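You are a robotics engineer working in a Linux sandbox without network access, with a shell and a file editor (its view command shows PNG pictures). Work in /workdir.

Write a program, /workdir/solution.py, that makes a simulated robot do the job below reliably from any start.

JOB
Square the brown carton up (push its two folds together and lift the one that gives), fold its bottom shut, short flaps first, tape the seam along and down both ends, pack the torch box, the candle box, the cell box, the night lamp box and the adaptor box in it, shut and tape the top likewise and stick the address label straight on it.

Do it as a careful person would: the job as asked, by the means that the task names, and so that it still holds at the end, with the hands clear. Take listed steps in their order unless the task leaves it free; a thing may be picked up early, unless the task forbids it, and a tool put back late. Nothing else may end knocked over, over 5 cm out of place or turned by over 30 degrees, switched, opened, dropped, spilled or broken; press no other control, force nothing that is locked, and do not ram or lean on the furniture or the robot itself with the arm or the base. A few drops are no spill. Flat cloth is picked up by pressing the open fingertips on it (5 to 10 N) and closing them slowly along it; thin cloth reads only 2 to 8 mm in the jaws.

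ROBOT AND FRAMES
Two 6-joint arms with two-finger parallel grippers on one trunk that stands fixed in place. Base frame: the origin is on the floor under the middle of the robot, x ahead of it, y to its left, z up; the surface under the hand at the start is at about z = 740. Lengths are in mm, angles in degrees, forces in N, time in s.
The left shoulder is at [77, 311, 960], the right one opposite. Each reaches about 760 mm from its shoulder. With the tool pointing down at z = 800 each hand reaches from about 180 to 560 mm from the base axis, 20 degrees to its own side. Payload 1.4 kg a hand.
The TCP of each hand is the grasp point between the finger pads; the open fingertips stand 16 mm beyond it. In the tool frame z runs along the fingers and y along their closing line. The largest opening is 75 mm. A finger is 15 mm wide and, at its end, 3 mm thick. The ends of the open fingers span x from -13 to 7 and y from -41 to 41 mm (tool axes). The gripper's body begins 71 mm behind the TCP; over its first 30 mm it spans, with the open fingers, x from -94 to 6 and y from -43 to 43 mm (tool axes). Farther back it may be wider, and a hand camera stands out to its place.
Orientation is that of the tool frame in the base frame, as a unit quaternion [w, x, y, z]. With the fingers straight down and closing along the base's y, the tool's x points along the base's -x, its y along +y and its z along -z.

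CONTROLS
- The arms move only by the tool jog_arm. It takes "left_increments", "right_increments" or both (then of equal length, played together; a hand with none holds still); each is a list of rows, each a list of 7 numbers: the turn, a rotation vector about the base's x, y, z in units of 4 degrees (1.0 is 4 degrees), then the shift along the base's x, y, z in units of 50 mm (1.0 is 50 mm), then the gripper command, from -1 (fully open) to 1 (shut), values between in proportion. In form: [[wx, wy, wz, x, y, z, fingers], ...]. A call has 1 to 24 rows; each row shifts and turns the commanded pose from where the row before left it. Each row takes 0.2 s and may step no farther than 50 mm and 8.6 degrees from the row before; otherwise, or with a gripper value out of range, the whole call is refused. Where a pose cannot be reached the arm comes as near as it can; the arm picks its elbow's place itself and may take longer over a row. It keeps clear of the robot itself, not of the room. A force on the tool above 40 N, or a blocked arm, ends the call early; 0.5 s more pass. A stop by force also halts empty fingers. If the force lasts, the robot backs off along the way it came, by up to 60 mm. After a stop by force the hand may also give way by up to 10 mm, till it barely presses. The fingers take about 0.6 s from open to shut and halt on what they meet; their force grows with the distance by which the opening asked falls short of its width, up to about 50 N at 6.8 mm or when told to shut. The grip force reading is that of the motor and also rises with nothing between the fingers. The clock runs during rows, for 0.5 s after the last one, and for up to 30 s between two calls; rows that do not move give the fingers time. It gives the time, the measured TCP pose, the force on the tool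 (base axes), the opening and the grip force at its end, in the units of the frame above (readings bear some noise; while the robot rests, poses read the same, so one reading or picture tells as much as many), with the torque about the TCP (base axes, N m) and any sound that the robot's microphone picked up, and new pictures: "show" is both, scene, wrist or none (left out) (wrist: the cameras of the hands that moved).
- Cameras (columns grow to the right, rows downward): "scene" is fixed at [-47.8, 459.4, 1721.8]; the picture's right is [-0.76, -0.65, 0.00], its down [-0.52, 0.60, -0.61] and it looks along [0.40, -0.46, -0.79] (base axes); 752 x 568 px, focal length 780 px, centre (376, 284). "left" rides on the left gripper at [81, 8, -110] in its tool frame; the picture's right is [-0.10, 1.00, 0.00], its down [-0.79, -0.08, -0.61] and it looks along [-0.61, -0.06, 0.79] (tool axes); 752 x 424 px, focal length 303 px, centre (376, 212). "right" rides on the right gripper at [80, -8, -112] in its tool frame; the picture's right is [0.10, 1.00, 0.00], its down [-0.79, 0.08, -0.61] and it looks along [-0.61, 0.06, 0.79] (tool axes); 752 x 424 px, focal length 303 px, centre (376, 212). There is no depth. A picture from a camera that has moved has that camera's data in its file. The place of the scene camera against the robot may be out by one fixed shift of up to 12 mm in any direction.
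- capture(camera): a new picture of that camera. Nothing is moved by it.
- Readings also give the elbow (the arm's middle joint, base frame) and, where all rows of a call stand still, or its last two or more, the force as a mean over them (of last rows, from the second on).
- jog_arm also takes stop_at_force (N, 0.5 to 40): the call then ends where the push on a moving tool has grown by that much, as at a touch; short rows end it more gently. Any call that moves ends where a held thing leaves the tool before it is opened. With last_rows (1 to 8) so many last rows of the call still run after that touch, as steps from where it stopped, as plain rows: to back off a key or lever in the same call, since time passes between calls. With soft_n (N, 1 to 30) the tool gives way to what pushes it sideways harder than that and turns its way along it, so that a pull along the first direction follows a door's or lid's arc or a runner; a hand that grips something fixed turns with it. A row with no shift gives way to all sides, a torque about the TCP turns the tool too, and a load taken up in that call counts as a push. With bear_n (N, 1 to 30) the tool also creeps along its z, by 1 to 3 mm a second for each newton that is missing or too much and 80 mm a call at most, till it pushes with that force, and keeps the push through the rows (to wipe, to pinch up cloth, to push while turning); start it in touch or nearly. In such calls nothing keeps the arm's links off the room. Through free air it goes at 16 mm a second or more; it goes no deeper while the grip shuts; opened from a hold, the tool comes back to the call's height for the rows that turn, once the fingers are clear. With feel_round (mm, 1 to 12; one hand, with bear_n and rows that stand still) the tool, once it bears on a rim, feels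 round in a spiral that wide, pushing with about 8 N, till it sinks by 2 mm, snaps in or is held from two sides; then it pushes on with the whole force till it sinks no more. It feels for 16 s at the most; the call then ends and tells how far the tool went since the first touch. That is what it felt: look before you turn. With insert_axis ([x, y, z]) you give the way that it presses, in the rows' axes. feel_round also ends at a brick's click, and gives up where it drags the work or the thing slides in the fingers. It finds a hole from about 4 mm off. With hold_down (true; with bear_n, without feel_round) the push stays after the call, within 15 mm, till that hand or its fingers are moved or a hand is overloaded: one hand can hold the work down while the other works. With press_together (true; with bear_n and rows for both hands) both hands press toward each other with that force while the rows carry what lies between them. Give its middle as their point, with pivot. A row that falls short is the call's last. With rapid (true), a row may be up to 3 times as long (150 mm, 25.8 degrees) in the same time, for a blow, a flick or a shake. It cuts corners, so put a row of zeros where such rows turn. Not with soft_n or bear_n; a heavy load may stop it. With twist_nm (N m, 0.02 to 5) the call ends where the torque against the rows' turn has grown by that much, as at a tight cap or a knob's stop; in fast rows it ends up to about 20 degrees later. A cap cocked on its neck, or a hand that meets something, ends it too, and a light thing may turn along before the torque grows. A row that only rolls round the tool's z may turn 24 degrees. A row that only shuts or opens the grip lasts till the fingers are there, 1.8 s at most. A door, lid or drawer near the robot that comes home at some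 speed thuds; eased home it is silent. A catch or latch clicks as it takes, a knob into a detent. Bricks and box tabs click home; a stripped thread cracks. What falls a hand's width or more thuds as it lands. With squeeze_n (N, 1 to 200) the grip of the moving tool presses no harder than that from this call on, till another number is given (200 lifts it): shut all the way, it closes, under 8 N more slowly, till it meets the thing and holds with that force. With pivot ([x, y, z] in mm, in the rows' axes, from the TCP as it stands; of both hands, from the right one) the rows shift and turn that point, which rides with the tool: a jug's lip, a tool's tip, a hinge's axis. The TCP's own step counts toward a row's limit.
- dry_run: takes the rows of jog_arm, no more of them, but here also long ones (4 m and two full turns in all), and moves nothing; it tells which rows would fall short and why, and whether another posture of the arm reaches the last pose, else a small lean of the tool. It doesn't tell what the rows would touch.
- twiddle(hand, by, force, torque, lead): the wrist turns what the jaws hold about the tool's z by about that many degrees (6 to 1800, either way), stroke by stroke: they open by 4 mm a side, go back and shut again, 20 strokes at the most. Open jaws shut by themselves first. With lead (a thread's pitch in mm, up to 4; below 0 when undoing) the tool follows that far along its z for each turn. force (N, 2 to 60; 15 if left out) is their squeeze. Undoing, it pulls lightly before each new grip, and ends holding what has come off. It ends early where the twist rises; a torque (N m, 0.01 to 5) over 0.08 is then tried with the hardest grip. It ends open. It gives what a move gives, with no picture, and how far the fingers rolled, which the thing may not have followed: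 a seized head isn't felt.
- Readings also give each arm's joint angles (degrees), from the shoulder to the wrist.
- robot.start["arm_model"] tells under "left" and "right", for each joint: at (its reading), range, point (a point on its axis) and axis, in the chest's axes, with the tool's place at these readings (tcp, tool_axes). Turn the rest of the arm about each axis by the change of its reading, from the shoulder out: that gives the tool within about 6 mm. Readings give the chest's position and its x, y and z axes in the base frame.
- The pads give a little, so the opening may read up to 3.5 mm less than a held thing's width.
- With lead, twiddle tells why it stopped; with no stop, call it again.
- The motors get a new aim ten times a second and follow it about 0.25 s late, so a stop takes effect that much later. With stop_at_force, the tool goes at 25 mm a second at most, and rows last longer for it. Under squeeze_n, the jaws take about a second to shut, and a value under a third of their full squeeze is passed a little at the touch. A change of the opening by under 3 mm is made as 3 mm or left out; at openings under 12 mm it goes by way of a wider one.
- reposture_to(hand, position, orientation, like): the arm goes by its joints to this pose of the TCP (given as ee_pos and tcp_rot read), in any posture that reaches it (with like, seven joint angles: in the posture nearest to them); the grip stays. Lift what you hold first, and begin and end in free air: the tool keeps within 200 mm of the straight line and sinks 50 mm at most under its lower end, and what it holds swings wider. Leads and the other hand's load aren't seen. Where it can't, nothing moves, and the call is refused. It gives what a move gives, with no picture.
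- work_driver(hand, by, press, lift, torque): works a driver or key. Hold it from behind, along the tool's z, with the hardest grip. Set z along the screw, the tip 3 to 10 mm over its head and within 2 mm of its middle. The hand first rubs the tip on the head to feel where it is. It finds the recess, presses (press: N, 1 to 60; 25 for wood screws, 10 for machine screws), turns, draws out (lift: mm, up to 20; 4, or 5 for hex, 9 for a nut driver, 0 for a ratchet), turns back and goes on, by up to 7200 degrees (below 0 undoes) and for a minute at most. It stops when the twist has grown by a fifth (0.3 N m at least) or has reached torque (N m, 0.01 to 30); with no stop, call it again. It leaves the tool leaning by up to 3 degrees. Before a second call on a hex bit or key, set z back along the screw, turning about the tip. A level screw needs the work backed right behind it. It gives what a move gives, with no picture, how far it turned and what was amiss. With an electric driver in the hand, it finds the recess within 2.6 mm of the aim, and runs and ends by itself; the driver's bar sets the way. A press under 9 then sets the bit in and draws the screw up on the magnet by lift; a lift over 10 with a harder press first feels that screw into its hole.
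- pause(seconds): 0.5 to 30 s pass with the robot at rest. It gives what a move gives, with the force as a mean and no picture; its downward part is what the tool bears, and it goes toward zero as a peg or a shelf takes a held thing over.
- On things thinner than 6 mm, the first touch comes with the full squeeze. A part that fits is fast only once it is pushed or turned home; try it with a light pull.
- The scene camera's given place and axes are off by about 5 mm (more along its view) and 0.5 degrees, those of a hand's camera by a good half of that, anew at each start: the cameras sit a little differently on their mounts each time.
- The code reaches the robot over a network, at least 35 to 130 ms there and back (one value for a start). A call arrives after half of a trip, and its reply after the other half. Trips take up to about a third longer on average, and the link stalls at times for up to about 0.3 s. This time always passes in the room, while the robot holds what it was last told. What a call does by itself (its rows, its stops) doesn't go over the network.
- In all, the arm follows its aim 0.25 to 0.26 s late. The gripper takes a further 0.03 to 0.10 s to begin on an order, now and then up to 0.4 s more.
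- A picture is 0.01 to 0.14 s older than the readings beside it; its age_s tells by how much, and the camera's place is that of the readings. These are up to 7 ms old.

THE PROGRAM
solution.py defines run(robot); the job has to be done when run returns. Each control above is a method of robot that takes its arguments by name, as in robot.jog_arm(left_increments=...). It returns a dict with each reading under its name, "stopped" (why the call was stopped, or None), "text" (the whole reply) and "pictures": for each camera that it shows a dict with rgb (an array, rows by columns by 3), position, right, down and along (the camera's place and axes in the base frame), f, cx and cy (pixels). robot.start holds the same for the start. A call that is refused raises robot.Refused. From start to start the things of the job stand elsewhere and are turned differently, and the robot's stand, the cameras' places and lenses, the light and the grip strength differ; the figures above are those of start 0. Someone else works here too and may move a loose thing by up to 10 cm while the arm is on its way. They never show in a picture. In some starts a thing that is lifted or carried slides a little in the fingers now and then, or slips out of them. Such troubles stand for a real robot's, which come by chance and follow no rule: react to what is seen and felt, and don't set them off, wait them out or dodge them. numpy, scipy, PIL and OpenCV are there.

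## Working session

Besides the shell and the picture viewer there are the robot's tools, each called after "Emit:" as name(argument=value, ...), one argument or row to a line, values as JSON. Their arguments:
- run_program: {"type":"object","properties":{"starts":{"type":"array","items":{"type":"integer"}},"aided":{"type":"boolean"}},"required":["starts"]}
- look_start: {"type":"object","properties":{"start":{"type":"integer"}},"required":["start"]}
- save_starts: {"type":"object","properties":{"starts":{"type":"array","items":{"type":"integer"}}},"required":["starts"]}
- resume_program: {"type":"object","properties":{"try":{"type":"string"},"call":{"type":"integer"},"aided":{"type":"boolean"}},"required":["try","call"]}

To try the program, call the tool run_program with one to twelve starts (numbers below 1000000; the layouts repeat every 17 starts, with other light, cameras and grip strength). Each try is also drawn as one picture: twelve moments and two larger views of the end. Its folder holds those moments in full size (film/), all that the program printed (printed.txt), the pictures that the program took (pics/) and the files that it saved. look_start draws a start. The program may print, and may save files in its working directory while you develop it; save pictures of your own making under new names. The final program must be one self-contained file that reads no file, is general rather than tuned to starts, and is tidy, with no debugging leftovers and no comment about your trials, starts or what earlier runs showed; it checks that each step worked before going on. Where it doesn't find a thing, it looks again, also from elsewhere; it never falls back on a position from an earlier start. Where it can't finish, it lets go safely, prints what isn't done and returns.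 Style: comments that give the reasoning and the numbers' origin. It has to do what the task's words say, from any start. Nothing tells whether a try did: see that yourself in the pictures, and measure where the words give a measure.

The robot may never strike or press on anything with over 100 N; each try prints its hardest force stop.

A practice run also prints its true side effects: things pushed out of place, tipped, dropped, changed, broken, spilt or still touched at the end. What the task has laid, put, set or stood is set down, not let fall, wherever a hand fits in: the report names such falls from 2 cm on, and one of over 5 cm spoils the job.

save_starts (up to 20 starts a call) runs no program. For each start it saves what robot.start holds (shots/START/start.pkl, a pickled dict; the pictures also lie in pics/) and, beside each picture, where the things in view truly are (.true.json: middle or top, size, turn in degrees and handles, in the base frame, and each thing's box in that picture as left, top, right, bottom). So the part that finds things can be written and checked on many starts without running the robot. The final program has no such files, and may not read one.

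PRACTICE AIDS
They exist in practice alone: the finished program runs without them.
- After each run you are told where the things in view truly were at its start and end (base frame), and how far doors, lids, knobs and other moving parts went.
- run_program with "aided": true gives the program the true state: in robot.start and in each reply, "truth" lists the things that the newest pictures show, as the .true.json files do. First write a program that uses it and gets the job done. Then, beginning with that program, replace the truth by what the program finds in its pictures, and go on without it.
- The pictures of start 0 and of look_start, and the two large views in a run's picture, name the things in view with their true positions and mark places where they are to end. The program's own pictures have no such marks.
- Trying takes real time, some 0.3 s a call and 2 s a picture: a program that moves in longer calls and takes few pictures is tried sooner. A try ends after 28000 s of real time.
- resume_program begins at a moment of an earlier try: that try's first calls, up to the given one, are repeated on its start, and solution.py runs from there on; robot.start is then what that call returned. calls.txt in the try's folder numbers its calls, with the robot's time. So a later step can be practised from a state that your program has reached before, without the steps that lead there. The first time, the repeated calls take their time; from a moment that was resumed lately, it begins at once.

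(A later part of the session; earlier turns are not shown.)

```bash
cd /workdir; cat src/a_geometry.py src/b_arm.py src/c_motion.py
```

```text
import copy

import cv2
import numpy as np
from scipy import ndimage, optimize
from scipy.spatial.transform import Rotation

# ---------------------------------------------------------------------------------------------
# Geometry. A pose is a 4 x 4 matrix; lengths are in mm and angles in degrees. All functions
# take stacks of their arguments too, so that many candidate moves are judged in one go.
# ---------------------------------------------------------------------------------------------


def vec(*parts):
    return np.stack(np.broadcast_arrays(*parts), -1).astype(float)


def norm(v):
    return np.linalg.norm(v, axis=-1)


def unit(v):
    v = np.asarray(v, float)
    return v / np.maximum(norm(v), 1e-9)[..., None]


def sin(angle):
    return np.sin(np.radians(angle))


def cos(angle):
    return np.cos(np.radians(angle))


def atan2(y, x):
    return np.degrees(np.arctan2(y, x))


def wrap(angle, period=360):
    return (angle + period / 2) % period - period / 2


def shift(*offset):
    offset = vec(*offset) if len(offset) == 3 else np.asarray(offset[0], float)
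    pose = np.tile(np.eye(4), offset.shape[:-1] + (1, 1))
    pose[..., :3, 3] = offset
    return pose


def _turn(angle, i, j):
    pose = np.tile(np.eye(4), np.shape(angle) + (1, 1))
    pose[..., i, i] = pose[..., j, j] = cos(angle)
    pose[..., j, i] = sin(angle)
    pose[..., i, j] = -pose[..., j, i]
    return pose


def rx(angle):
    return _turn(angle, 1, 2)


def ry(angle):
    return _turn(angle, 2, 0)


def rz(angle):
    return _turn(angle, 0, 1)


def twist(motion):
    """The pose made of a shift (three numbers) and a rotation vector (three more)."""
    pose = shift(motion[:3])
    pose[:3, :3] = cv2.Rodrigues(np.radians(np.asarray(motion[3:6], float)))[0]
    return pose


def rotation_vector(pose):
    return Rotation.from_matrix(pose[..., :3, :3]).as_rotvec(degrees=True)


def inverse(pose):
    return np.linalg.inv(pose)


def origin(pose):
    return pose[..., :3, 3]


def heading(pose):
    return atan2(pose[..., 1, 0], pose[..., 0, 0])


def rotate(pose, v):
    return (pose[..., :3, :3] @ np.asarray(v, float)[..., None])[..., 0]


def place(pose, point):
    return rotate(pose, point) + origin(pose)


def place_all(pose, points):
    """Each of the points (n x 3) under each of the poses."""
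    return points @ np.swapaxes(pose[..., :3, :3], -1, -2) + origin(pose)[..., None, :]


def search(merit, low, high, samples=400, rounds=7, seed=0):
    """The row of numbers between low and high with the greatest merit, and that merit.

    Rows are drawn at random; then the best so far are crossed, and varied less and less."""
    rng = np.random.default_rng(seed)
    low, high = np.array(low, float), np.array(high, float)
    rows = rng.uniform(low, high, (samples, len(low)))
    merits = np.concatenate([merit(part) for part in np.array_split(rows, 1 + samples // 300)])
    shape = (80, len(low))
    for done in np.linspace(0, 1, rounds):
        best = np.argsort(-merits)[:int(18 - 15 * done ** 0.5)]
        crossed = np.arange(len(low)) < rng.integers(1, 3 * len(low), (shape[0], 1))
        new = np.where(crossed, rows[rng.choice(best, shape[0])], rows[rng.choice(best, shape[0])])
        varied = rng.random(shape) < 3.5 / len(low)
        new = np.clip(new + varied * rng.normal(size=shape) * (high - low) * 0.2 * 0.1 ** done, low, high)
        rows, merits = np.vstack([rows[best], new]), np.r_[merits[best], merit(new)]
    return rows[np.argmax(merits)], merits.max()


# ---------------------------------------------------------------------------------------------
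# The arms. Link lengths and ranges are those of robot.start["arm_model"]; its third joint never
# moves and is left out. The elbow stops at about 20 degrees, short of its listed range.
# ---------------------------------------------------------------------------------------------

HANDS = ("left", "right")
OTHER = {"left": "right", "right": "left"}
MIRROR = {"left": -1.0, "right": 1.0}
ARM_BASE = {"left": vec(60, 300, 960), "right": vec(60, -300, 960)}
JOINT_LOW = vec(-148, -88, 20, -88, 2, -118)
JOINT_HIGH = vec(173, 118, 165, 88, 178, 118)
FLANGE = ry(90) @ shift(44, 0, 166.3)       # from the wrist's centre to the TCP
STIFFNESS = vec(80, 80, 80, 10, 10, 10)     # N m per radian: reported force over the joints' lag
DOWN = ry(180)                              # fingers down, camera on the robot's side
TIP = 16.0                                  # the fingertips lie this far beyond the TCP
FULL_OPENING = 75.0


def links(hand, q):
    """The frame after each of the six joints."""
    q, s = np.moveaxis(np.asarray(q, float), -1, 0), MIRROR[hand]
    frames = [shift(ARM_BASE[hand]) @ rz(s * q[0])]
    for step in (shift(20, 0, 0) @ ry(q[1]), shift(0, 0, 264) @ ry(q[2] - 90),
                 shift(245, 0, 60) @ ry(q[3]), shift(74, 0, 0) @ rz(s * (90 - q[4])), rx(s * q[5])):
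        frames.append(frames[-1] @ step)
    return frames


def tool_pose(hand, q):
    return links(hand, q)[-1] @ FLANGE


def joints(hand, tool):
    """Joint angles for a tool pose, and the degrees left to the nearest limit (< 0: no reach)."""
    s, wrist = MIRROR[hand], tool @ inverse(FLANGE)
    x, y, z = np.moveaxis(origin(wrist) - ARM_BASE[hand], -1, 0)
    azimuth = atan2(y, x)
    m = rz(-azimuth) @ wrist
    yaw = np.degrees(np.arcsin(np.clip(m[..., 1, 0], -1, 1)))
    pitch = wrap(atan2(-m[..., 2, 0], m[..., 0, 0]) - 60) + 60
    roll = atan2(-m[..., 1, 2], m[..., 1, 1])
    out, up = np.hypot(x, y) - 20 - 74 * cos(pitch), z + 74 * sin(pitch)
    upper, fore, span = 264.0, np.hypot(245, 60), np.hypot(out, up)
    bend = np.degrees(np.arccos(np.clip((span**2 - upper**2 - fore**2) / (2 * upper * fore), -1, 1)))
    shoulder = atan2(out, up) - atan2(fore * sin(bend), upper + fore * cos(bend))
    elbow = bend + atan2(60, 245)
    q = vec(s * azimuth, shoulder, elbow, pitch + 90 - shoulder - elbow, 90 - s * yaw, s * roll)
    spare = np.minimum(q - JOINT_LOW, JOINT_HIGH - q).min(-1)
    return q, spare - np.maximum(0, span - upper - fore) / 3


def give(hand, q, force, at):
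    """How far the command has to lead the joints for the tool point `at` to push with `force`."""
    s, frames = MIRROR[hand], links(hand, q)
    point = place(frames[-1] @ FLANGE, at)
    axes = ((2, s), (1, 1), (1, 1), (1, 1), (2, -s), (0, s))
    torque = [sign * (np.cross(f[..., :3, axis], point - origin(f)) * force).sum(-1) / 1000
              for f, (axis, sign) in zip(frames, axes)]
    return np.degrees(vec(*torque) / STIFFNESS)


def _row(start, end, count):
    return np.linspace(start, end, count)


# Balls (x, y, z, radius) that fill the hand, measured in pictures of one hand taken by the other.
# A finger is a wedge, straight on the camera's side; its y counts from its inner face.
FINGER = np.vstack([_row((7 - r, y, z, r), (back, y, z, r), count) for z, y, r, back, count in (
    (13.5, 1, 2.5, -5, 3), (7, 1.5, 3, -10, 3), (0, 2, 3.5, -15, 4), (-8, 3, 4, -21, 4),
    (-18, 4.5, 5.5, -29, 4), (-30, 6.5, 7, -40, 4), (-44, 9, 9.5, -62, 5), (-60, 11, 12, -81, 5))])
PALM = np.vstack(
    [_row((x, -33, -79, 11), (x, 33, -79, 11), 4) for x in (-84, -44, -4)]      # finger rails
    + [_row((-44, 0, -105, 31), (-44, 0, -166, 31), 3), [(-78, 0, -95, 17)],    # motors
       _row((-6, 0, -122, 8), (64, 0, -120, 8), 6), [(86, 0, -117, 21)]])       # stalk and camera
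ARM = ((1, _row((0, 0, 90, 35), (0, 0, 264, 45), 4)),                           # (link, its balls)
       (2, _row((40, 0, 50, 36), (245, 0, 60, 36), 6)),
       (3, np.array([(74, 0, 55, 38), (35, 0, 35, 28)], float)))


def hand_balls(opening):
    finger = FINGER + [0, opening / 2, 0, 0]
    return np.vstack([finger, finger * [1, -1, 1, 1], PALM])


def move_balls(pose, balls):
    centres = place_all(pose, balls[:, :3])
    return np.concatenate([centres, np.broadcast_to(balls[:, 3:], centres.shape[:-1] + (1,))], -1)


def arm_balls(hand, q, opening, load=None):
    """The balls of fingers, palm, arm and whatever it carries, in this order, in the base frame."""
    frames = links(hand, q)
    tool = frames[-1] @ FLANGE
    parts = [move_balls(tool, hand_balls(opening))] + [move_balls(frames[i], b) for i, b in ARM]
    return np.concatenate(parts + ([] if load is None else [move_balls(tool, load)]), -2)


def gaps(balls, blocks):
    """For each ball, its distance from the nearest block. A block is (pose, half sizes)."""
    centres, nearest = balls[..., :3].astype(np.float32), np.float32(500)
    for pose, half in blocks:
        pose = pose.astype(np.float32)
        d = np.abs((centres - origin(pose)[..., None, :]) @ pose[..., :3, :3]) - np.float32(half)
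        x, y, z = np.moveaxis(d, -1, 0)
        outside = np.sqrt(np.maximum(x, 0) ** 2 + np.maximum(y, 0) ** 2 + np.maximum(z, 0) ** 2)
        nearest = np.minimum(nearest, outside + np.minimum(np.maximum(np.maximum(x, y), z), 0))
    return nearest - balls[..., 3]


def gap_between(a, b):
    """The distance between two sets of balls."""
    a, b = a.astype(np.float32), b.astype(np.float32)
    pa, pb = a[..., :3], b[..., :3]
    square = ((pa**2).sum(-1)[..., :, None] + (pb**2).sum(-1)[..., None, :]
              - 2 * pa @ np.swapaxes(pb, -1, -2))
    return (np.sqrt(np.abs(square)) - a[..., :, None, 3] - b[..., None, :, 3]).min((-1, -2))


# ---------------------------------------------------------------------------------------------
# Moving. The joints are soft, so the command leads them: by their give under the force that is
# wanted, by their friction, and by whatever lag the last reading still showed.
# ---------------------------------------------------------------------------------------------

FRICTION = vec(0.15, 0.5, 0.35, 0.25, 0.25, 0.25)   # degrees by which a moving joint trails
ROW_TIME, ROW_SHIFT, ROW_TURN, ROWS = 0.2, 48.0, 8.3, 24
NO_PUSH = (vec(0, 0, 0), vec(0, 0, 0))


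class Trouble(Exception):
    """A step has not worked."""


class Arm:
    """What is known about one arm."""

    def __init__(self, hand):
        self.hand = hand
        self.offset = np.zeros(6)       # true joint angles less their readings
        self.reading = self.command = None
        self.opening = self.width = FULL_OPENING
        self.force = np.zeros(3)
        self.lag = np.zeros(6)
        self.sense = np.zeros(6)        # the way in which each joint last moved
        self.push = NO_PUSH             # (force in base axes, point in the tool frame)
        self.weight = NO_PUSH           # likewise, to bear what is carried
        self.load = None                # balls that fill what is carried, in the tool frame

    @property
    def q(self):
        return joints(self.hand, self.reading)[0] + self.offset

    @property
    def pose(self):
        return tool_pose(self.hand, self.q)

    def lead(self, q, push):
        return give(self.hand, q, *push) + give(self.hand, q, *self.weight) - self.offset

    def commands(self, path, push):
        """The joint commands that take the arm through the joint angles of `path`."""
        out, before = [joints(self.hand, self.command)[0]], self.q
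        for q in path:
            self.sense = np.where(np.abs(q - before) > 0.15, np.sign(q - before), self.sense)
            out.append(np.clip(q + self.lead(q, push) + self.lag + FRICTION * self.sense,
                               JOINT_LOW + [0, 0, 2, 0, 0, 0], JOINT_HIGH))
            before = q
        self.push = push
        return np.array(out)

    def lag_now(self):
        return (joints(self.hand, self.command)[0] - self.q - self.lead(self.q, self.push)
                - FRICTION * self.sense)


class Motion:
    """Both arms, moved along paths of joint angles."""

    def __init__(self, robot):
        self.robot = robot
        self.arm = {hand: Arm(hand) for hand in HANDS}
        self.read(robot.start)
        for arm in self.arm.values():
            arm.command, arm.opening = arm.reading, arm.width

    def read(self, reply):
        self.reply = reply
        for hand, arm in self.arm.items():
            arm.reading = shift(reply[hand + "_ee_pos"])
            arm.reading[:3, :3] = Rotation.from_quat(np.roll(reply[hand + "_tcp_rot"], -1)).as_matrix()
            arm.width, arm.force = reply[hand + "_width"], vec(*reply[hand + "_contact_force"])

    def send(self, poses, **options):
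        """Command these poses, one a row. False if the robot ended early."""
        rows = {}
        for hand, way in poses.items():
            arm, way = self.arm[hand], np.concatenate([[self.arm[hand].command], way])
            turns = rotation_vector(way[1:] @ inverse(way[:-1])) / 4
            fingers = np.full((len(turns), 1), np.clip(1 - 2 * arm.opening / FULL_OPENING, -1, 1))
            rows[hand] = np.hstack([turns, np.diff(origin(way), axis=0) / 50, fingers]).tolist()
            arm.command = way[-1]
        for first in range(0, len(turns), ROWS):
            part = {hand + "_increments": r[first:first + ROWS] for hand, r in rows.items()}
            self.read(self.robot.jog_arm(**part, **options))
            if self.reply["stopped"] or "out of reach" in self.reply["text"]:
                log("ENDED", self.reply["stopped"], [l for l in self.reply["text"].split("\n") if "reach" in l])
                for hand in poses:
                    self.anchor(hand)
                return False
        return True

    def anchor(self, hand):
        """After a call has ended early the command is unknown; this sets it to the reading."""
        arm, reply = self.arm[hand], self.reply
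        arm.command, arm.lag, arm.push = arm.reading, np.zeros(6), NO_PUSH
        try:
            self.read(self.robot.reposture_to(
                hand=hand, position=list(reply[hand + "_ee_pos"]),
                orientation=list(reply[hand + "_tcp_rot"]), like=list(reply[hand + "_joint angles"])))
        except self.robot.Refused:
            arm.command = tool_pose(hand, arm.q - arm.offset + give(hand, arm.q, -arm.force, (0, 0, 0)))

    def follow(self, paths, pushes=None, speed=80.0, learn=0.0):
        """Take the arms through equally long paths of joint angles, ending with the given pushes.

        `learn` is the share of the remaining error that later commands make up for."""
        knots = {h: self.arm[h].commands(path, (pushes or {}).get(h, NO_PUSH))
                 for h, path in paths.items()}
        count = len(next(iter(knots.values())))

        def poses_at(times):
            return {h: tool_pose(h, vec(*[np.interp(times, range(count), j) for j in k.T]))
                    for h, k in knots.items()}

        fine = np.linspace(0, count - 1, 24 * count)
        step = min(ROW_SHIFT, speed * ROW_TIME)
        turn = min(ROW_TURN, step / 3)      # a degree swings the wrist by about 3 mm
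        lengths = np.max([np.maximum(norm(np.diff(origin(p), axis=0)) / step,
                                     norm(rotation_vector(p[1:] @ inverse(p[:-1]))) / turn)
                          for p in poses_at(fine).values()], 0)
        along = np.r_[0, np.cumsum(lengths + 1e-9)]
        # Fast moves begin and end with shorter rows, so that the soft wrist does not swing.
        ramp = [0.3, 0.65] if speed > 100 and along[-1] > 1 else []
        sizes = np.cumsum(ramp + [1] * int(np.ceil(along[-1] - 2 * sum(ramp))) + ramp[::-1])
        done = self.send(poses_at(np.interp(sizes / sizes[-1] * along[-1], along, fine)))
        for hand in paths if done else ():
            arm = self.arm[hand]
            arm.lag = arm.lag + learn * (arm.lag_now() - arm.lag)
        return done

    def move(self, poses, pushes=None, speed=80.0, learn=0.0):
        """The same for one tool pose, or a list of them, for each hand."""
        paths = {h: joints(h, np.reshape(p, (-1, 4, 4)))[0] for h, p in poses.items()}
        return self.follow(paths, pushes, speed, learn)

    def settle(self, poses, within=1.5, speed=80.0):
        """Go to poses in free air and correct until the fingertips are there."""
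        for _ in range(4):
            self.move(poses, speed=speed, learn=0.9)
            if all(norm(origin(self.arm[h].pose) - origin(p)) < within for h, p in poses.items()):
                break

    def relax(self, *hands):
        """Forget the lag that was learnt under a load."""
        for hand in hands:
            self.arm[hand].lag = np.zeros(6)

    def fingers(self, hand, opening, squeeze=200):
        """Open or shut one hand at rest; gives the width that it then reads."""
        arm = self.arm[hand]
        arm.opening = opening
        self.send({hand: [arm.command] * 3}, squeeze_n=squeeze)
        return arm.width

    def wait(self, seconds):
        self.read(self.robot.pause(seconds=seconds))
```

```bash
cd /workdir; cat src/d_things.py src/e_plan.py dev/dbg.py dev/mk2.sh dev/fake.py dev/lib.py
```

```text
# ---------------------------------------------------------------------------------------------
# The things of the job, each made of blocks. Their sizes are those of the real things.
# ---------------------------------------------------------------------------------------------

TABLE = 740.0
LENGTH, WIDTH, DEPTH, FLAP, CARD = 220.0, 150.0, 102.0, 75.0, 3.5   # from crease to crease
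FAR, LEFT, NEAR, RIGHT = range(4)       # the carton's sides, counted round its z from its +x
UPPER, LOWER = range(2)
BOXES = {"torch box": (125, 38, 38), "candle box": (130, 46, 30), "cell box": (68, 48, 24),
         "night lamp box": (75, 50, 40), "adaptor box": (66, 50, 40)}

# The tape gun lies on its side. Its origin is the middle of the handle; x runs toward the roller.
GUN_LEVEL = TABLE + 29
HANDLE = vec(128, 22, 36)
ROLL, ROLL_RADIUS = vec(130, 22, 0), 54.0
ROLLER, ROLLER_RADIUS = vec(235.5, -36.5, 0), 12.0
GUN_WEIGHT, GUN_BALANCE = 4.0, vec(135, 15, 0)


def block(middle, size):
    return shift(middle), vec(*size) / 2


# The robot's own deck, mast and arm mounts, which it refuses to touch.
BODY = [block((0, 0, 850), (320, 900, 50)), block((0, 0, 1300), (80, 80, 900)),
        block((60, 300, 930), (100, 100, 120)), block((60, -300, 930), (100, 100, 120))]


class Thing:
    """A rigid thing."""

    def __init__(self, pose, parts):
        self.pose, self.parts = pose, parts

    def blocks(self):
        return [(self.pose @ pose, half) for pose, half in self.parts]

    def but(self, **changes):
        other = copy.deepcopy(self)
        vars(other).update(changes)
        return other


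def gun_at(pose):
    return Thing(pose, [block((0, 0, 0), HANDLE), block(ROLL, (96, 96, 58)),
                        block(ROLLER + (-18, 12, 0), (60, 48, 58))])


class Carton(Thing):
    """A tube of four walls with a flap at both ends of each.

    The origin is the tube's middle, z its axis and x the way of the seams. `corner` is the angle
    between the walls; `flaps[level, side]` is 0 in line with the wall and 90 when shut."""

    def __init__(self, pose, corner=90.0):
        self.pose, self.corner, self.flaps = pose, corner, np.zeros((2, 4))

    def wall(self, side):
        """The frame on the middle of a wall's inner face, with x pointing outward."""
        half_turn = self.pose @ rz(180 * (side // 2))
        if side in (FAR, NEAR):
            return half_turn @ shift(LENGTH / 2, 0, 0) @ rz(self.corner - 90)
        return half_turn @ shift(vec(cos(self.corner), sin(self.corner), 0) * WIDTH / 2) @ rz(90)

    def flap(self, side, level=UPPER, angle=None):
        """The frame on a flap's crease, with z running up the flap."""
        angle = self.flaps[level, side] if angle is None else angle
        crease = DEPTH / 2 - (4 if side in (FAR, NEAR) else 0)    # short flaps lie under long ones
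        return self.wall(side) @ rx(180 * level) @ shift(0, 0, crease) @ ry(-angle)

    def panel(self, side, level=None):
        """The block of a wall or, given a level, of a flap."""
        span = WIDTH if side in (FAR, NEAR) else LENGTH
        if level is None:
            return self.wall(side) @ shift(CARD / 2, 0, 0), vec(CARD, span, DEPTH) / 2
        span -= 2 * CARD if side in (FAR, NEAR) else 0
        return self.flap(side, level) @ shift(CARD / 2, 0, FLAP / 2), vec(CARD, span, FLAP) / 2

    def blocks(self, without=()):
        return [self.panel(side, level) for side in range(4) for level in (None, UPPER, LOWER)
                if (side, level) not in without]

    def folded(self, sides, angle):
        other = self.but()
        other.flaps[UPPER, list(sides)] = angle
        return other


def fill(blocks, spacing):
    """Balls spread through the blocks, about `spacing` apart."""
    balls = []
    for pose, half in blocks:
        radius = np.clip(half.min(), 5, spacing / 2)
        inner = np.maximum(half - 0.7 * radius, 0) * (half > radius)
        grid = np.meshgrid(*[np.linspace(-i, i, int(np.ceil(2 * i / spacing)) + 1) for i in inner])
        balls.append(move_balls(pose, vec(*grid, radius).reshape(-1, 4)))
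    return np.vstack(balls)


# ---------------------------------------------------------------------------------------------
# Planning. A step fixes where the fingertips go; how the hand leans and rolls there is searched
# for. Every near miss adds to a risk, which reaches 1 where something would touch.
# ---------------------------------------------------------------------------------------------

FINGER_COUNT = 2 * len(FINGER)
HAND_COUNT = FINGER_COUNT + len(PALM)
UPPER_ARM = slice(HAND_COUNT, HAND_COUNT + len(ARM[0][1]))
ARM_COUNT = HAND_COUNT + sum(len(balls) for _, balls in ARM)


def nearness(gap, scale):
    return np.exp(np.minimum(-np.asarray(gap, float) / scale, 200))


def sparse(balls):
    """Fewer balls for the fingers, enough to keep two arms apart."""
    return np.concatenate([balls[..., :FINGER_COUNT:3, :], balls[..., FINGER_COUNT:, :]], -2)


class Planner(Motion):
    """Motion that keeps clear of the things on the table."""

    def __init__(self, robot):
        super().__init__(robot)
        self.things = {}

    def blocks(self, *without):
        return [b for name, thing in self.things.items() if name not in without for b in thing.blocks()]

    def balls(self, hand):
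        arm = self.arm[hand]
        return arm_balls(hand, arm.q, arm.width, arm.load)

    def arm_risk(self, balls, blocks, touched=()):
        """The risk for one arm among blocks. Only the fingers may meet those that are `touched`."""
        low, high = (f(balls[..., :3].reshape(-1, 3), 0) for f in (np.min, np.max))
        near = [b for b in blocks if b[0].ndim > 2
                or norm(origin(b[0]) - np.clip(origin(b[0]), low, high)) < norm(b[1]) + 70]
        gap, body = gaps(balls, near), gaps(balls[..., FINGER_COUNT:, :], BODY)
        body[..., UPPER_ARM.start - FINGER_COUNT:UPPER_ARM.stop - FINGER_COUNT] = 100
        gap[..., FINGER_COUNT:] = np.minimum(gap[..., FINGER_COUNT:], body)
        rest = balls[..., FINGER_COUNT:ARM_COUNT, :]
        rest = np.minimum(gaps(rest, touched), rest[..., 2] - rest[..., 3] - TABLE)
        gap[..., FINGER_COUNT:ARM_COUNT] = np.minimum(gap[..., FINGER_COUNT:ARM_COUNT], rest)
        # The scales grow with the error in where each part truly is.
        parts = np.split(gap, [FINGER_COUNT, HAND_COUNT, ARM_COUNT], -1)
        return sum(nearness(p.min(-1), scale) for p, scale in zip(parts, (2, 4, 7, 5)) if p.size)

    def risk(self, tools, opening, blocks, touched=(), load=None, alone=False):
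        """The risk with the hands at these poses. A hand that isn't named stays, unless `alone`."""
        total, balls = 0, {}
        for hand, tool in tools.items():
            q, spare = joints(hand, tool)
            balls[hand] = arm_balls(hand, q, opening[hand] if isinstance(opening, dict) else opening,
                                    (load or {}).get(hand))
            total = total + nearness(spare - 3, 3) + self.arm_risk(balls[hand], blocks, touched)
        if not alone:
            pair = [sparse(balls[h] if h in balls else self.balls(h)) for h in HANDS]
            total = total + nearness(gap_between(*pair), 5)
        return total

    @staticmethod
    def choose(risk, low, high, what, samples=300, rounds=7):
        row, merit = search(lambda rows: -np.log(risk(rows) + 1e-6), low, high, samples, rounds)
        log("  plan", what, row, "risk %.2f" % np.exp(-merit))
        if merit < -np.log(0.3): explain(risk, row)  # DEBUG
        if merit < -np.log(4):
            raise Trouble("no room to " + what)
        return row

    def travel(self, hand, goal, speed=240.0, opening=None):
        """Go to a pose through free air: straight in the joints, or bulging round what is between."""
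        arm, blocks = self.arm[hand], self.blocks()
        arm.opening = arm.opening if opening is None else opening
        start, end, other = arm.q, joints(hand, goal)[0], sparse(self.balls(OTHER[hand]))
        share = np.linspace(0, 1, int(np.clip(np.abs(end - start).max() / 5, 6, 16)) + 1)[:, None]
        share = (1 - np.cos(np.pi * share)) / 2

        def way(bulge):
            return start + (end - start) * share + np.sqrt(np.sin(np.pi * share)) * bulge[..., None, :]

        def risks(bulge):
            q = way(bulge)
            balls = arm_balls(hand, q, max(arm.width, arm.opening), arm.load)
            return (self.arm_risk(balls + (0, 0, 0, 6), blocks)
                    + nearness((balls[..., 2] - balls[..., 3]).min(-1) - TABLE, 5)
                    + nearness(gap_between(sparse(balls), other) - 10, 5)
                    + nearness(np.minimum(q - JOINT_LOW, JOINT_HIGH - q).min(-1) - 2, 1))

        straight = risks(np.zeros(6))
        # Close to an end the way can't be much clearer than that end is.
        bearable = 0.15 + 1.5 * (straight[0] * (share[:, 0] < 0.1) + straight[-1] * (share[:, 0] > 0.9))
        bulge = np.zeros(6)
        if (straight > bearable).any():
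            most = vec(35, 45, 45, 60, 45, 60)
            bulge = self.choose(lambda b: 0.15 * (risks(b) / bearable)[:, 1:-1].max(-1)
                                + 0.2 * ((b / most) ** 2).sum(-1), -most, most, "move the arm", 100, 5)
        self.relax(hand)
        if not self.follow({hand: way(bulge)[1:]}, speed=speed, learn=0.7):
            raise Trouble("the arm was stopped on its way")


import pickle, builtins
np.set_printoptions(precision=1, suppress=True, linewidth=200)
def log(*a):
    with open('out.txt','a') as f: builtins.print(*[round(float(x),1) if isinstance(x,(float,np.floating)) else x for x in a],file=f)
def truth(rep): return {t['name']:t for t in rep.get('truth',[])}
def brief(rep, pat='carton'):
    T=truth(rep); o=[]
    for n,t in sorted(T.items()):
        if not any(p in n for p in pat.split('|')) or 'leaflet' in n or 'inside' in n: continue
        if 'now' in t: o.append('' if abs(t['now'])<.5 or 'back wall' in n else ''.join(w[0] for w in n.split()[2:])+f"={t['now']:.1f}")
        else: o.append(f"{n}:{[int(v) for v in t['centre']]} yaw {t.get('yaw')} tilt {t.get('tilt')}")
    log('   T',' '.join(filter(None,o))); return T
OFF5={'left':np.array([0.36,-0.79,1.17,-1.57,1.11,0.12]),'right':np.array([-0.09,1.81,-2.14,1.5,0.31,0.03])}
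class Spy:
    """counts calls, logs unusual reply lines"""
    def __init__(s,r): s.r=r;s.n=0;s.start=r.start;s.Refused=r.Refused
    def __getattr__(s,name):
        def f(**k):
            rep=getattr(s.r,name)(**k);s.n+=1
            if name!='capture':
                pickle.dump([{k:v for k,v in rep.items() if k!='pictures'}],open('log.pkl','wb')) if 'left_ee_pos' in rep else 0
                for l in rep['text'].split('\n'):
                    if l and not l.startswith(('left_','right_','chest','time','left joints allow','right joints allow','truth','stops so')): log('  >>',s.n,l[:200])
            return rep
        return f
def explain(risk,row):
    import sys
    g=risk.__globals__;old=g['nearness'];o=[]
    def spy(gap,scale):
        v=old(gap,scale)
        if np.max(v)>.1:
            n=sys._getframe(1).f_code.co_name
            o.append(f"{ {('<genexpr>',2):'finger',('<genexpr>',4):'palm',('<genexpr>',7):'arm',('<genexpr>',5):'load',('risk',3):'joint',('risk',5):'pair'}.get((n,scale),n+str(scale))}{np.min(gap):.0f}")
        if sys._getframe(1).f_code.co_name=='risk' and scale==3: o.insert(len(o)-(np.max(v)>.1),'|')
        return v
    g['nearness']=spy;risk(row[None]);g['nearness']=old;log('     why',*o)
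#!/bin/bash
cd /workdir; (cat src/[a-y]_*.py dev/dbg.py; cd dev; cat "$@") > solution.py
"""offline stub: runs solution.py with a robot that just follows; usage fake.py RUN (start state = last log entry)"""
import sys,pickle,runpy,os,numpy as np
sys.path.insert(0,'/workdir/dev');from kin import *
L=[l for l in pickle.load(open(f'/workdir/runs/{sys.argv[1]}/log.pkl','rb')) if 'text' in l]
class R:
    class Refused(Exception): pass
    def __init__(s): s.start={k:v for k,v in L[-1].items() if k not in ('tag','cmd','truth')};s.s=dict(s.start);s.s['text']='time';s.s['stopped']=None
    def jog_arm(s,**k):
        for h in SIDES:
            for r in k.get(h+'_increments',[]):
                s.s[h+'_ee_pos']=np.array(s.s[h+'_ee_pos'])+np.array(r[3:6])*50;s.s[h+'_tcp_rot']=to_quat(from_rotvec(np.array(r[:3])*4)@from_quat(s.s[h+'_tcp_rot']))
        return dict(s.s)
    def reposture_to(s,hand,position,orientation,**k): s.s[hand+'_ee_pos']=position;s.s[hand+'_tcp_rot']=orientation;return dict(s.s)
    def pause(s,**k): return dict(s.s)
    def capture(s,**k): return dict(s.s)
os.chdir('/tmp');open('out.txt','w');runpy.run_path('/workdir/solution.py')['run'](R());print(''.join(l for l in open('out.txt') if '!!' in l)[:1500] or 'IK fine')
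import glob
for f in sorted(glob.glob('/workdir/src/[a-y]_*.py')): exec(compile(open(f).read(),f,'exec'))
np.set_printoptions(precision=1,suppress=True,linewidth=170)
```

```bash
cd /workdir; cat dev/t0.py dev/t1.py dev/e29.py
```

```text
class X(Planner):
    def __init__(s,robot):
        super().__init__(Spy(robot))
        for h in HANDS:
            s.arm[h].offset=OFF5[h];s.anchor(h)
            if robot.start[h+'_finger_force']>3 and s.arm[h].width<70: s.arm[h].opening=0
        for n,p in zip(BOXES,((402,399,-8),(284,288,93),(648,256,-21),(490,240,-4),(606,55,-100))):
            s.things[n]=Thing(shift(p[0],p[1],TABLE+BOXES[n][2]/2)@rz(p[2]),[block((0,0,0),BOXES[n])])
        s.things['feeder']=Thing(shift(630,-210,815),[block((35,0,-38),(120,96,74)),block((0,0,0),(114,76,1))])
        s.things['gun']=gun_at(shift(346,-372,769)@rz(2))
    def move(s,poses,*a,**k):
        for h,p in poses.items():
            q,m=joints(h,np.reshape(p,(-1,4,4)))
            if m.min()<1: log('!! IK',s.robot.n,h,q[m.argmin()],m.min())
        return super().move(poses,*a,**k)
    def go(s,speed=200,**p): s.move(p,speed=speed)
    def shot(s,*cams,pat='carton'):
        for c in cams: r=s.robot.capture(camera=c)
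        return brief(r,pat)
    def see(s):
        T=s.shot('scene');c=s.things['carton']
        if 'brown carton' in T:
            t=T['brown carton'];c.pose=shift(t['centre'])@rz(t['yaw']+180)@shift(0,-76.75,0)
    def fold(s,sides,angles,radii,hold,v=True):
        c=s.things['carton'];others=s.blocks('carton')
        def tool(side,row,t,r,out=0):
            f=c.flap(side,angle=t);R=c.wall(side)@ry(row[...,0])@rx(row[...,1])@rz(row[...,2])@DOWN
            return touching(R,place(f,(CARD+out,0,r)),-f[:3,0])
        def risk(rows):
            tot=0
            for t,r,out in [(angles[0],radii[0],20)]+[(t,r,0) for t,r in zip(angles,radii)][:1:-3]:
                k=c.folded(sides.values(),t);T=[(sd,UPPER) for sd in sides.values()]
                tot=tot+s.risk({h:tool(sd,rows[:,3*i:3*i+3],t,r,out)[0] for i,(h,sd) in enumerate(sides.items())},0,others+k.blocks(T),[k.panel(*p) for p in T])
            return tot
        row=s.choose(risk,[15,-40,-180]*2,[50,40,180]*2,'fold',1200,12);rows={h:row[3*i:3*i+3] for i,h in enumerate(sides)}
        at=lambda t,r,out=0:{h:tool(sd,rows[h],t,r,out)[0] for h,sd in sides.items()}
        for h,p in at(angles[0],radii[0],25).items(): s.travel(h,p,opening=0)
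        s.settle(at(angles[0],radii[0],3),2.5)
        F={h:4. for h in sides}
        for t,r in zip(angles,radii):
            P={}
            for h,sd in sides.items():
                f=c.flap(sd,angle=t);P[h]=(rotate(f,(-F[h],0,-np.interp(t,(20,50),(2,0)))),tool(sd,rows[h],t,r)[1])
            s.move(at(t,r),P,speed=60);o=[]
            for h,sd in sides.items():
                e=place(inverse(c.flap(sd,angle=t))@s.arm[h].pose,P[h][1])-(CARD,0,r);F[h]=np.clip(F[h]+.3*e[0],2,10);o+=[h[0],e,F[h]]
            if v: log(t,*o)
        s.move(at(t,r),{h:(rotate(c.flap(sd,angle=t),(-F[h],0,0)),P[h][1]) for h,sd in sides.items()});s.shot('scene');s.wait(hold)
        s.move({h:[at(a,r)[h] for a in (t-20,t*.6)]+[shift(0,0,50)@at(t*.5,r)[h]] for h in sides},speed=100)
        c.flaps[UPPER,list(sides.values())]=.6*t
def touching(R,point,way,opening=0):
    R=R.copy();R[...,:3,3]=0
    b=hand_balls(opening)[[0,2,5,32,34,37]];n=rotate(inverse(R),way)
    reach=n@b[:,:3].T+b[:,3];w=np.exp(reach-reach.max(-1,keepdims=True));w/=w.sum(-1,keepdims=True)
    at=w@b[:,:3]+(w@b[:,3])[...,None]*n
    return shift(point)@R@shift(-at),at
def tip(P,at=(0,0,16)): return P@shift(-vec(*at))
up=lambda z:shift(0,0,z)
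GRASP=shift(45,0,-2)@DOWN@rz(180)
def gunat(C,s,z,phi,b=0): return C@shift(s,b,z)@ry(phi)@rx(90)@shift(-ROLLER)@GRASP
def gstep(x,C,s,z,phi,F=(0,0),gain=1):
    x.move({'right':gunat(C,s,z,phi)},{'right':(rotate(C,(F[0],0,F[1])),place(inverse(GRASP),ROLLER))},learn=gain,speed=60)
    a=x.arm['right'];G=inverse(C)@a.pose@inverse(GRASP)
    log(x.robot.n,(round(s),round(z),phi),'roller',place(G,ROLLER),'phi %.0f'%atan2(-G[2,0],G[0,0]),'ax',np.degrees(G[[0,2],2]),'F',rotate(inverse(C),a.force),a.width)
def holdgun(x,g):
    R=x.arm['right'];R.weight=(vec(0,0,4),place(inverse(g),GUN_BALANCE));R.load=fill(gun_at(inverse(g)).blocks(),60);x.things.pop('gun',0)
def hold_down(x,C,s0,s1,guns,heights):
    c=x.things['carton'].folded((LEFT,RIGHT),90);O=x.blocks('carton');at=vec(7,0,16)
    P=lambda r,z=0:tip(C@shift(r[...,0],0,z)@rz(r[...,1])@ry(-r[...,2])@DOWN,at)
    row=x.choose(lambda r:sum(x.risk({'left':P(r),'right':g},{'left':75,'right':22},O,c.blocks(),{'right':x.arm['right'].load}) for g in guns)+.02*(r[:,2]/40)**2,(s0,-50,10),(s1,50,50),'hold')
    x.travel('left',P(row,heights[0][0]+15),opening=75);x.settle({'left':P(row,heights[0][0])},2.5)
    for z,F in heights[1:]:
        x.move({'left':P(row,z)},{'left':(vec(0,0,-F),at)});log('hold',z,place(inverse(C)@x.arm['left'].pose,at),x.arm['left'].force)
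    return lambda z:P(row,z)
def view(h,target,dist,az,el):
    R=rz(az)@ry(el-71.7)@DOWN;d=rotate(rz(az)@ry(el),(1,0,0))
    return shift(target-d*dist)@R@shift(-81,0,110)
def peek(x,target,az0,az1,pat='carton|tape',dist=270,h='left'):
    B=x.blocks();V=lambda r:view(h,target,dist,r[...,0],r[...,1])
    x.travel(h,V(x.choose(lambda r:x.risk({h:V(r)},75,B)+.01*(r[:,1]/40)**2,(az0,20),(az1,70),'peek')),opening=75);x.shot(h,pat=pat)
def gservo(x,C,s,z,phi,n,F):
    """n: angle of the surface normal (90 = top); integrates only along the tangent"""
    if not hasattr(x,'drag'): x.drag=2.
    N=vec(cos(n),0,sin(n));T=vec(-sin(n),0,cos(n));f=-F*N+x.drag*T
    gstep(x,C,s,z,phi,f[[0,2]],0)
    e=(place(inverse(C)@x.arm['right'].pose@inverse(GRASP),ROLLER)-(s,0,z))@T;x.drag=np.clip(x.drag-.12*e,-2,6)
    return 'snap' in x.reply['text']
def press_top(x,C,guns,F=14):
    c=x.things['carton'];O=x.blocks('carton')
    P=lambda r,z=0:touching(C@rx(-r[...,1])@ry(-r[...,2])@rz(r[...,3])@DOWN,place(C,vec(r[...,0],55,z)),(0,0,-1.))
    row=x.choose(lambda r:sum(x.risk({'left':P(r)[0],'right':g},{'left':0,'right':22},O,c.blocks(),{'right':x.arm['right'].load}) for g in guns),(-20,0,0,-90),(80,55,45,90),'press')
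    x.travel('left',P(row,25)[0],opening=0);x.move({'left':P(row,-2)[0]});x.move({'left':P(row)[0]},{'left':(vec(0,0,-F),P(row)[1])})
    return lambda z:P(row,z)[0]
def press_look(x,C,guns,target,F=14):
    c=x.things['carton'];O=x.blocks('carton')
    P=lambda r,z=0:touching(C@rx(-r[...,1])@ry(-r[...,2])@rz(r[...,3])@DOWN,place(C,vec(r[...,0],62,z)),(0,0,-1.))
    def seen(r):
        T=P(r)[0];d=place(inverse(T),place(C,target))-(81,8,-110);v=(d@vec(-.79,-.08,-.61))/(d@vec(-.61,-.06,.79))
        cam=place(inverse(C)@T,(81,8,-110))
        return nearness(.5-abs(v),.1)+.1*nearness(-115-cam[...,0],10)+(cam[...,2]/200)**2
    row=x.choose(lambda r:seen(r)+sum(x.risk({'left':P(r)[0],'right':g},{'left':0,'right':22},O,c.blocks(),{'right':x.arm['right'].load}) for g in guns),(-70,0,0,-150),(40,60,45,150),'press')
    log(place(inverse(C)@P(row)[0],(81,8,-110)))
    x.travel('left',P(row,25)[0],opening=0);x.move({'left':P(row,-2)[0]});x.move({'left':P(row)[0]},{'left':(vec(0,0,-F),P(row)[1])})
    return lambda z:P(row,z)[0]
def cway(c,C0,to,u,lift=12):
    C=shift(origin(C0)+(origin(to)-origin(C0))*u)@twist(np.r_[0,0,0,rotation_vector(to@inverse(C0))*u])@shift(-origin(C0))@C0
    low=min(place_all(p,h*vec(*np.meshgrid(*[(-1,1)]*3)).reshape(-1,3))[:,2].min() for p,h in c.but(pose=C).blocks())
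    return up(TABLE-low+lift)@C
def carry(x,h,side,level,to):
    c=x.things['carton'];O=x.blocks('carton');C0=c.pose;way=lambda u,lift=12:cway(c,C0,to,u,lift)
    def tool(r,C,out=0): return c.but(pose=C).flap(side,level)@shift(CARD/2,r[...,0],FLAP-12)@rx(r[...,1])@rz(90+180*np.round(r[...,2]))@shift(0,0,out)@DOWN
    def risk(r):
        t=x.risk({h:tool(r,C0)},40,O+c.blocks([(side,level)]),[c.panel(side,level)])
        for C in (way(.5),way(1,0)):
            k=c.but(pose=C);t=t+x.risk({h:tool(r,C)},30,O+k.blocks([(side,level)]),[k.panel(side,level)])
        return t+.02*(r[:,0]/100)**2+.02*(r[:,1]/60)**2
    r=x.choose(risk,(-55,-70,0),(55,70,1),'carry')
    x.travel(h,tool(r,C0,70),opening=50);x.settle({h:tool(r,C0)},3);log(x.fingers(h,0))
    x.move({h:[tool(r,way(u)) for u in np.linspace(0,1,9)]},speed=120);x.shot('scene');x.move({h:tool(r,way(1,-1))},speed=40);x.fingers(h,40);c.pose=way(1,0)
    x.go(**{h:tool(r,c.pose,70)});x.shot('scene');log(origin(c.wall(LEFT)))
def quarter(x,pt=(-90,15),N=4):
    c=x.things['carton'];O=x.blocks('carton');C0=c.pose;A=shift(110,0,-126)
    def way(t,lift=0): return up(lift)@C0@shift(-np.interp(t,(0,65),(0,100)),0,0)@A@ry(t)@inverse(A)
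    def tool(h,r,t,lift=0,out=0):
        m=-MIRROR[h];f=np.round(r[...,3]);at=vec(0,37.5*m*(1-2*f),16)
        R=C0@ry(r[...,0]+r[...,2]*t/90)@rx(-m*r[...,1])@rz(180*f)@DOWN;R[...,:3,3]=place(way(t,lift),(pt[0],m*(78.5+out),pt[1]))
        return R@shift(-at),at
    rows={}
    for h in HANDS:
        rows[h]=x.choose(lambda r:sum(x.risk({h:tool(h,r,t,0,12)[0]},75,O+c.but(pose=way(t)).blocks(),alone=True) for t in (0,45,90))+.1*(r[:,1]/30)**2+.1*(r[:,2]/90-1)**2,(-80,10,0,0),(0,45,90,1),'squeeze '+h,800,9)
    P=lambda *a:{h:tool(h,rows[h],*a)[0] for h in HANDS}
    def go(steps,w,speed=80):
        x.move({h:[P(*a)[h] for a in steps] for h in HANDS},{h:(rotate(C0,(0,MIRROR[h]*N,w)),tool(h,rows[h],0)[1]) for h in HANDS},speed=speed)
        C=way(*steps[-1]);log(steps[-1],[place(inverse(C)@x.arm[h].pose,tool(h,rows[h],0)[1]) for h in HANDS],origin(c.but(pose=C).wall(LEFT)));x.shot('scene')
    for h in HANDS: x.travel(h,P(0,30,20)[h],opening=75)
    x.settle(P(0,0,10),2.5);go([(0,0)],0,40);go([(10,0),(20,0)],.3,40);go([(35,5),(50,10),(65,10)],.5);go([(75,0),(90,-3)],0,50)
    x.move(P(90,0,15),speed=60);x.move(P(90,50,25),speed=150);c.pose=way(90);x.shot('scene')
SLOTS=dict(zip(BOXES,((38,-35,0),(37,32,0),(-4,31,30),(10,-31,38),(70,31,30))))
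def grip(size,r): return shift(r[...,0],0,size[2]/2-min(20,size[2]-8))@ry(-r[...,1])@DOWN@shift(0,0,-16)
def facing(h,P,turn=0):
    Q=P@rz(turn);return Q@rz(180*(Q[:2,0]@(origin(P)-ARM_BASE[h])[:2]<0))
def pick(x,h,n,T,g):
    a=x.arm[h];x.travel(h,up(15)@T@shift(0,0,-40),opening=75);x.settle({h:T});log(n,'width',x.fingers(h,0,10),x.fingers(h,0,10));t=x.things.pop(n)
    a.load=fill(t.but(pose=inverse(g)).blocks(),30);x.go(80,**{h:up(15)@T@shift(0,0,-30)});log(a.force,x.reply[h+'_moment']);return t
def drop(x,h,n,t,T,g,w):
    a=x.arm[h];x.settle({h:up(8)@T});x.move({h:up(-1)@T},speed=30);x.fingers(h,w,10);a.load=None;t.pose=T@inverse(g);x.things[n]=t
def sync(x,n,*cams):
    T=x.shot(*cams,pat=n)
    if n in T: x.things[n].pose=shift(T[n]['centre'])@rz(T[n]['yaw'])
def stage(x,n,h='left',turn=0):
    t=x.things[n];sz=BOXES[n];O=x.blocks(n);Q=facing(h,t.pose,turn);bl=fill(t.but(pose=np.eye(4)).blocks(),30)
    G=lambda r:rz(turn)@grip(sz,r);D=lambda r:shift(r[...,2],r[...,3],TABLE+sz[2]/2)@rz(r[...,4])
    def risk(r):
        z=0*r[:,0]
        return x.risk({h:Q@grip(sz,r)},75,O)+x.risk({h:D(r)@G(r)},75,O)+nearness(gaps(move_balls(D(r),bl),O).min(-1),6)+sum(x.risk({'left':D(r)@grip(sz,vec(z,l))},75,O,alone=True) for l in (0,30))+.01*(r[:,0]/10)**2
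    r=x.choose(risk,(-10,0,290,100,-90),(10,55,480,340,40),'stage',600)
    pick(x,h,n,Q@grip(sz,r),G(r));T=D(r)@G(r);x.travel(h,up(45)@T);drop(x,h,n,t,T,G(r),75);x.go(**{h:up(45)@T});log(origin(t.pose),heading(t.pose));sync(x,n,h)
def pack(x,n,again=True):
    h='left';t=x.things[n];sz=BOXES[n];O=x.blocks(n);Q=facing(h,t.pose);c=x.things['carton'];s,b,z=SLOTS[n];w=sz[1]+7;bl=fill(t.but(pose=np.eye(4)).blocks(),30)
    D=lambda r,u=0:c.pose@shift(s+r[...,3]*u**2,b*(1-.5*u),-44+z+sz[2]/2+(195-z)*u)@rx(r[...,2]*np.sign(b))@ry(-r[...,4]*u**2)
    def risk(r):
        g=grip(sz,r)
        return x.risk({h:Q@g},75,O)+np.max([x.risk({h:D(r,u)@g},w,O)+nearness(gaps(move_balls(D(r,u),bl),c.blocks()).min(-1),3)*(u>0) for u in (0,.25,.5,.75,1)],0)+.05*((r[:,0]-5)/15)**2+.03*(r[:,2]/8)**2
    try:
        r=x.choose(risk,(-12,-10,0,-40,-10),(22,40,12,40,30),'pack '+n)
        if risk(r[None])[0]>.6 and again: raise Trouble()
    except Trouble:
        if not again: raise
        stage(x,n,turn=90*(n=='adaptor box'));return pack(x,n,False)
    g=grip(sz,r);pick(x,h,n,Q@g,g);x.travel(h,D(r,1)@g,180);x.move({h:[D(r,u)@g for u in (.75,.5,.25)]},speed=100,learn=.8)
    drop(x,h,n,t,D(r)@g,g,w);x.shot(h,pat=n);log(origin(t.pose));x.move({h:[D(r,u)@g for u in (.25,.5,.75,.95)]},speed=150);x.shot(h,pat='box|carton')
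class Pusher:
    def __init__(s,hand,c,side,row,last): s.hand,s.c,s.side,s.row,s.last,s.F=hand,c,side,row,last,4.
    def tool(s,t,out=0):
        r=s.row;f=s.c.flap(s.side,angle=t);u=t/s.last
        R=s.c.wall(s.side)@ry(r[...,0]+(r[...,1]-r[...,0])*u)@rx(r[...,2]+(r[...,3]-r[...,2])*u)@rz(r[...,4])@DOWN
        return touching(R,place(f,vec(CARD+out,r[...,5],np.interp(t,(0,25,70,150),(64,63,54,48)))),-f[:3,0])
def pushers(x,sides,lasts,extra=lambda P:0):
    c=x.things['carton'];O=x.blocks('carton');mk=lambda r:[Pusher(h,c,sd,r[...,6*i:6*i+6],l) for i,(h,sd,l) in enumerate(zip(HANDS,sides,lasts))]
    def risk(r):
        P=mk(r);tot=extra(P)
        for u,out in ((0,20),(.35,0),(.65,0),(1,0)):
            k=c.but();k.flaps[UPPER,list(sides)]=np.minimum(u*max(lasts),lasts);T=[(sd,UPPER) for sd in sides];tools={p.hand:p.tool(k.flaps[UPPER,p.side],out)[0] for p in P}
            tot=tot+x.risk(tools,0,O+k.blocks(T),[k.panel(*p) for p in T])
            for p in P: tot=tot+nearness(-(tools[p.hand][...,:3,2]@k.flap(p.side)[:3,0])-.1,.05)+nearness(gaps(move_balls(tools[p.hand],hand_balls(0)[np.r_[14:32,46:64]]),[k.panel(p.side,UPPER)]).min(-1),2)
        return tot+.02*((r[:,5]/30)**2+(r[:,11]/30)**2)+.01*((r[:,[2,3,8,9]]/30)**2).sum(1)
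    return mk(x.choose(risk,[25,-25,-40,-40,-180,-25]*2,[60,45,40,40,180,25]*2,'fold',1200,12))
def meet(x,P):
    for p in P: x.travel(p.hand,p.tool(0,25)[0],opening=0)
    x.settle({p.hand:p.tool(0,3)[0] for p in P},2.5)
def push(x,P,angles):
    c=x.things['carton']
    for t in angles:
        x.move({p.hand:p.tool(t)[0] for p in P},{p.hand:(rotate(c.flap(p.side,angle=t),(-p.F,0,-np.interp(t,(20,50),(2,0)))),p.tool(t)[1]) for p in P},speed=60);o=[]
        for p in P:
            T,at=p.tool(t);e=rotate(inverse(c.flap(p.side,angle=t)),place(x.arm[p.hand].pose,at)-place(T,at));p.F=np.clip(p.F+.3*e[0],2,10);o+=[p.hand[0],e,p.F];c.flaps[UPPER,p.side]=t
        log(t,*o)
def leave(x,P,rest):
    c=x.things['carton'];t=c.flaps[UPPER,P[0].side]
    x.move({p.hand:[p.tool(a,3)[0] for a in ((t+rest)/2,rest)]+[up(35)@p.tool(rest,15)[0]] for p in P},speed=100)
    for p in P: c.flaps[UPPER,p.side]=rest
def run(robot):
    x = X(robot);L,R=x.arm['left'],x.arm['right']
    for n in BOXES: del x.things[n]
    c=x.things['carton']=Carton(shift(414,-22,792.5)@rz(-24),92);c.flaps[LOWER]=90
    x.things['gun']=gun_at(shift(338,-441,769)@rz(60))
    c.flaps[UPPER,[0,2]]=90;LP=pushers(x,(LEFT,RIGHT),(89,89));c.flaps[UPPER]=0
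    def extra(P):
        k=c.folded([LEFT],50)
        return sum(x.risk({'left':LP[0].tool(t,o)[0],'right':P[1].tool(98)[0]},0,[]) for t,o in ((0,25),(50,0)))+x.risk({'right':P[1].tool(98)[0]},0,[k.panel(LEFT,UPPER)],alone=True)
    SP=pushers(x,(NEAR,FAR),(150,98),extra)
    x.travel('right',shift(330,-400,1000)@ry(-30)@DOWN,opening=0)
    meet(x,SP);push(x,SP,(6,20,40,60,80,96));x.move({'right':SP[1].tool(100)[0]},{'right':(vec(0,0,-11),SP[1].tool(100)[1])});x.shot('right')
    push(x,SP[:1],(112,128,140,149));x.shot('left');x.wait(6);leave(x,SP[:1],88);x.shot('left')
    meet(x,LP[:1]);push(x,LP[:1],(4,12,25,38,48));x.shot('right')
    leave(x,SP[1:],86);meet(x,LP[1:]);x.shot('scene');push(x,LP[1:],(4,12,25,38,48));x.shot('scene')
    push(x,LP,(60,72,82,89));x.wait(6);leave(x,LP,50);x.shot('scene')
    x.travel('left',shift(400,250,1020)@ry(-40)@DOWN,opening=75)
    H2=x.things['gun'].pose
    x.travel('right',up(60)@H2@GRASP,opening=75);x.settle({'right':H2@GRASP});log(x.fingers('right',0))
    C=c.pose@up(52.75);holdgun(x,GRASP);x.go(60,right=up(60)@R.pose)
    x.travel('right',gunat(C,150,0,85),150);x.shot('right',pat='gun')
    P=hold_down(x,C,-75,-40,[gunat(C,126,-50,85),gunat(C,60,12,72)],((58,0),(35,5),(18,10),(0,16)))
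    gstep(x,C,138,-45,85)
    for z in (-45,-28,-12): gstep(x,C,125.5,z,85,(-3.5,0),0)
    gstep(x,C,128,-12,85,(0,0),0);gstep(x,C,128,12,80,(0,0),0);gstep(x,C,104,18,75,(0,0),0)
    for s in (104,80,60): gservo(x,C,s,12,72,90,8)
    x.go(left=P(30));c.flaps[UPPER]=90
    P=press_top(x,C,[R.pose,gunat(C,-40,12,55),gunat(C,-126,-45,40),gunat(C,-145,-22,40)],16)
    for s,phi in ((20,62),(-25,55),(-60,55),(-85,50),(-103,46)): gservo(x,C,s,12,phi,90,7)
    gstep(x,C,-103,16,42,(0,0),0);gstep(x,C,-136,16,40,(0,0),0);gstep(x,C,-138,-22,40,(0,0),1)
    for z in (-20,-35,-50): gstep(x,C,-126,z,40,(3.5,0),0)
    gstep(x,C,-150,-50,50,(0,0),0);gstep(x,C,-160,20,75,(0,0),0);gstep(x,C,-160,60,75,(0,0),0);gstep(x,C,-160,100,75,(0,0),0)
    x.go(left=P(40));x.travel('left',shift(400,300,1020)@ry(-40)@DOWN,opening=75)
    x.travel('right',up(50)@H2@GRASP,150);x.settle({'right':up(15)@H2@GRASP});x.go(40,right=H2@GRASP);R.weight=NO_PUSH;R.load=None;x.relax('right');x.go(40,right=H2@GRASP);x.fingers('right',75);x.go(right=up(70)@H2@GRASP);x.things['gun']=gun_at(H2);x.shot('scene')
    Lb=x.things['feeder'].pose;O=x.blocks('feeder')
    G=lambda r:shift(-49,0,0)@rz(r[...,0])@ry(95)@rz(90+180*np.round(r[...,1]))
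    r=x.choose(lambda r:sum(x.risk({'right':Lb@G(r)@shift(0,0,-d)},30,O) for d in (0,50))+.01*(r[:,0]/30)**2,(-50,0),(50,1),'label');T=Lb@G(r)
    x.travel('right',T@shift(0,0,-50),opening=25);x.shot('right',pat='label');x.settle({'right':T});log(x.fingers('right',0));x.shot('right',pat='label')
    x.go(40,right=up(25)@T);x.shot('right',pat='label');log(R.force,R.width);x.go(60,right=up(90)@T);x.shot('right','scene',pat='label');x.go(60,right=up(200)@T);x.shot('right','scene',pat='label');log(R.force,R.width)
```

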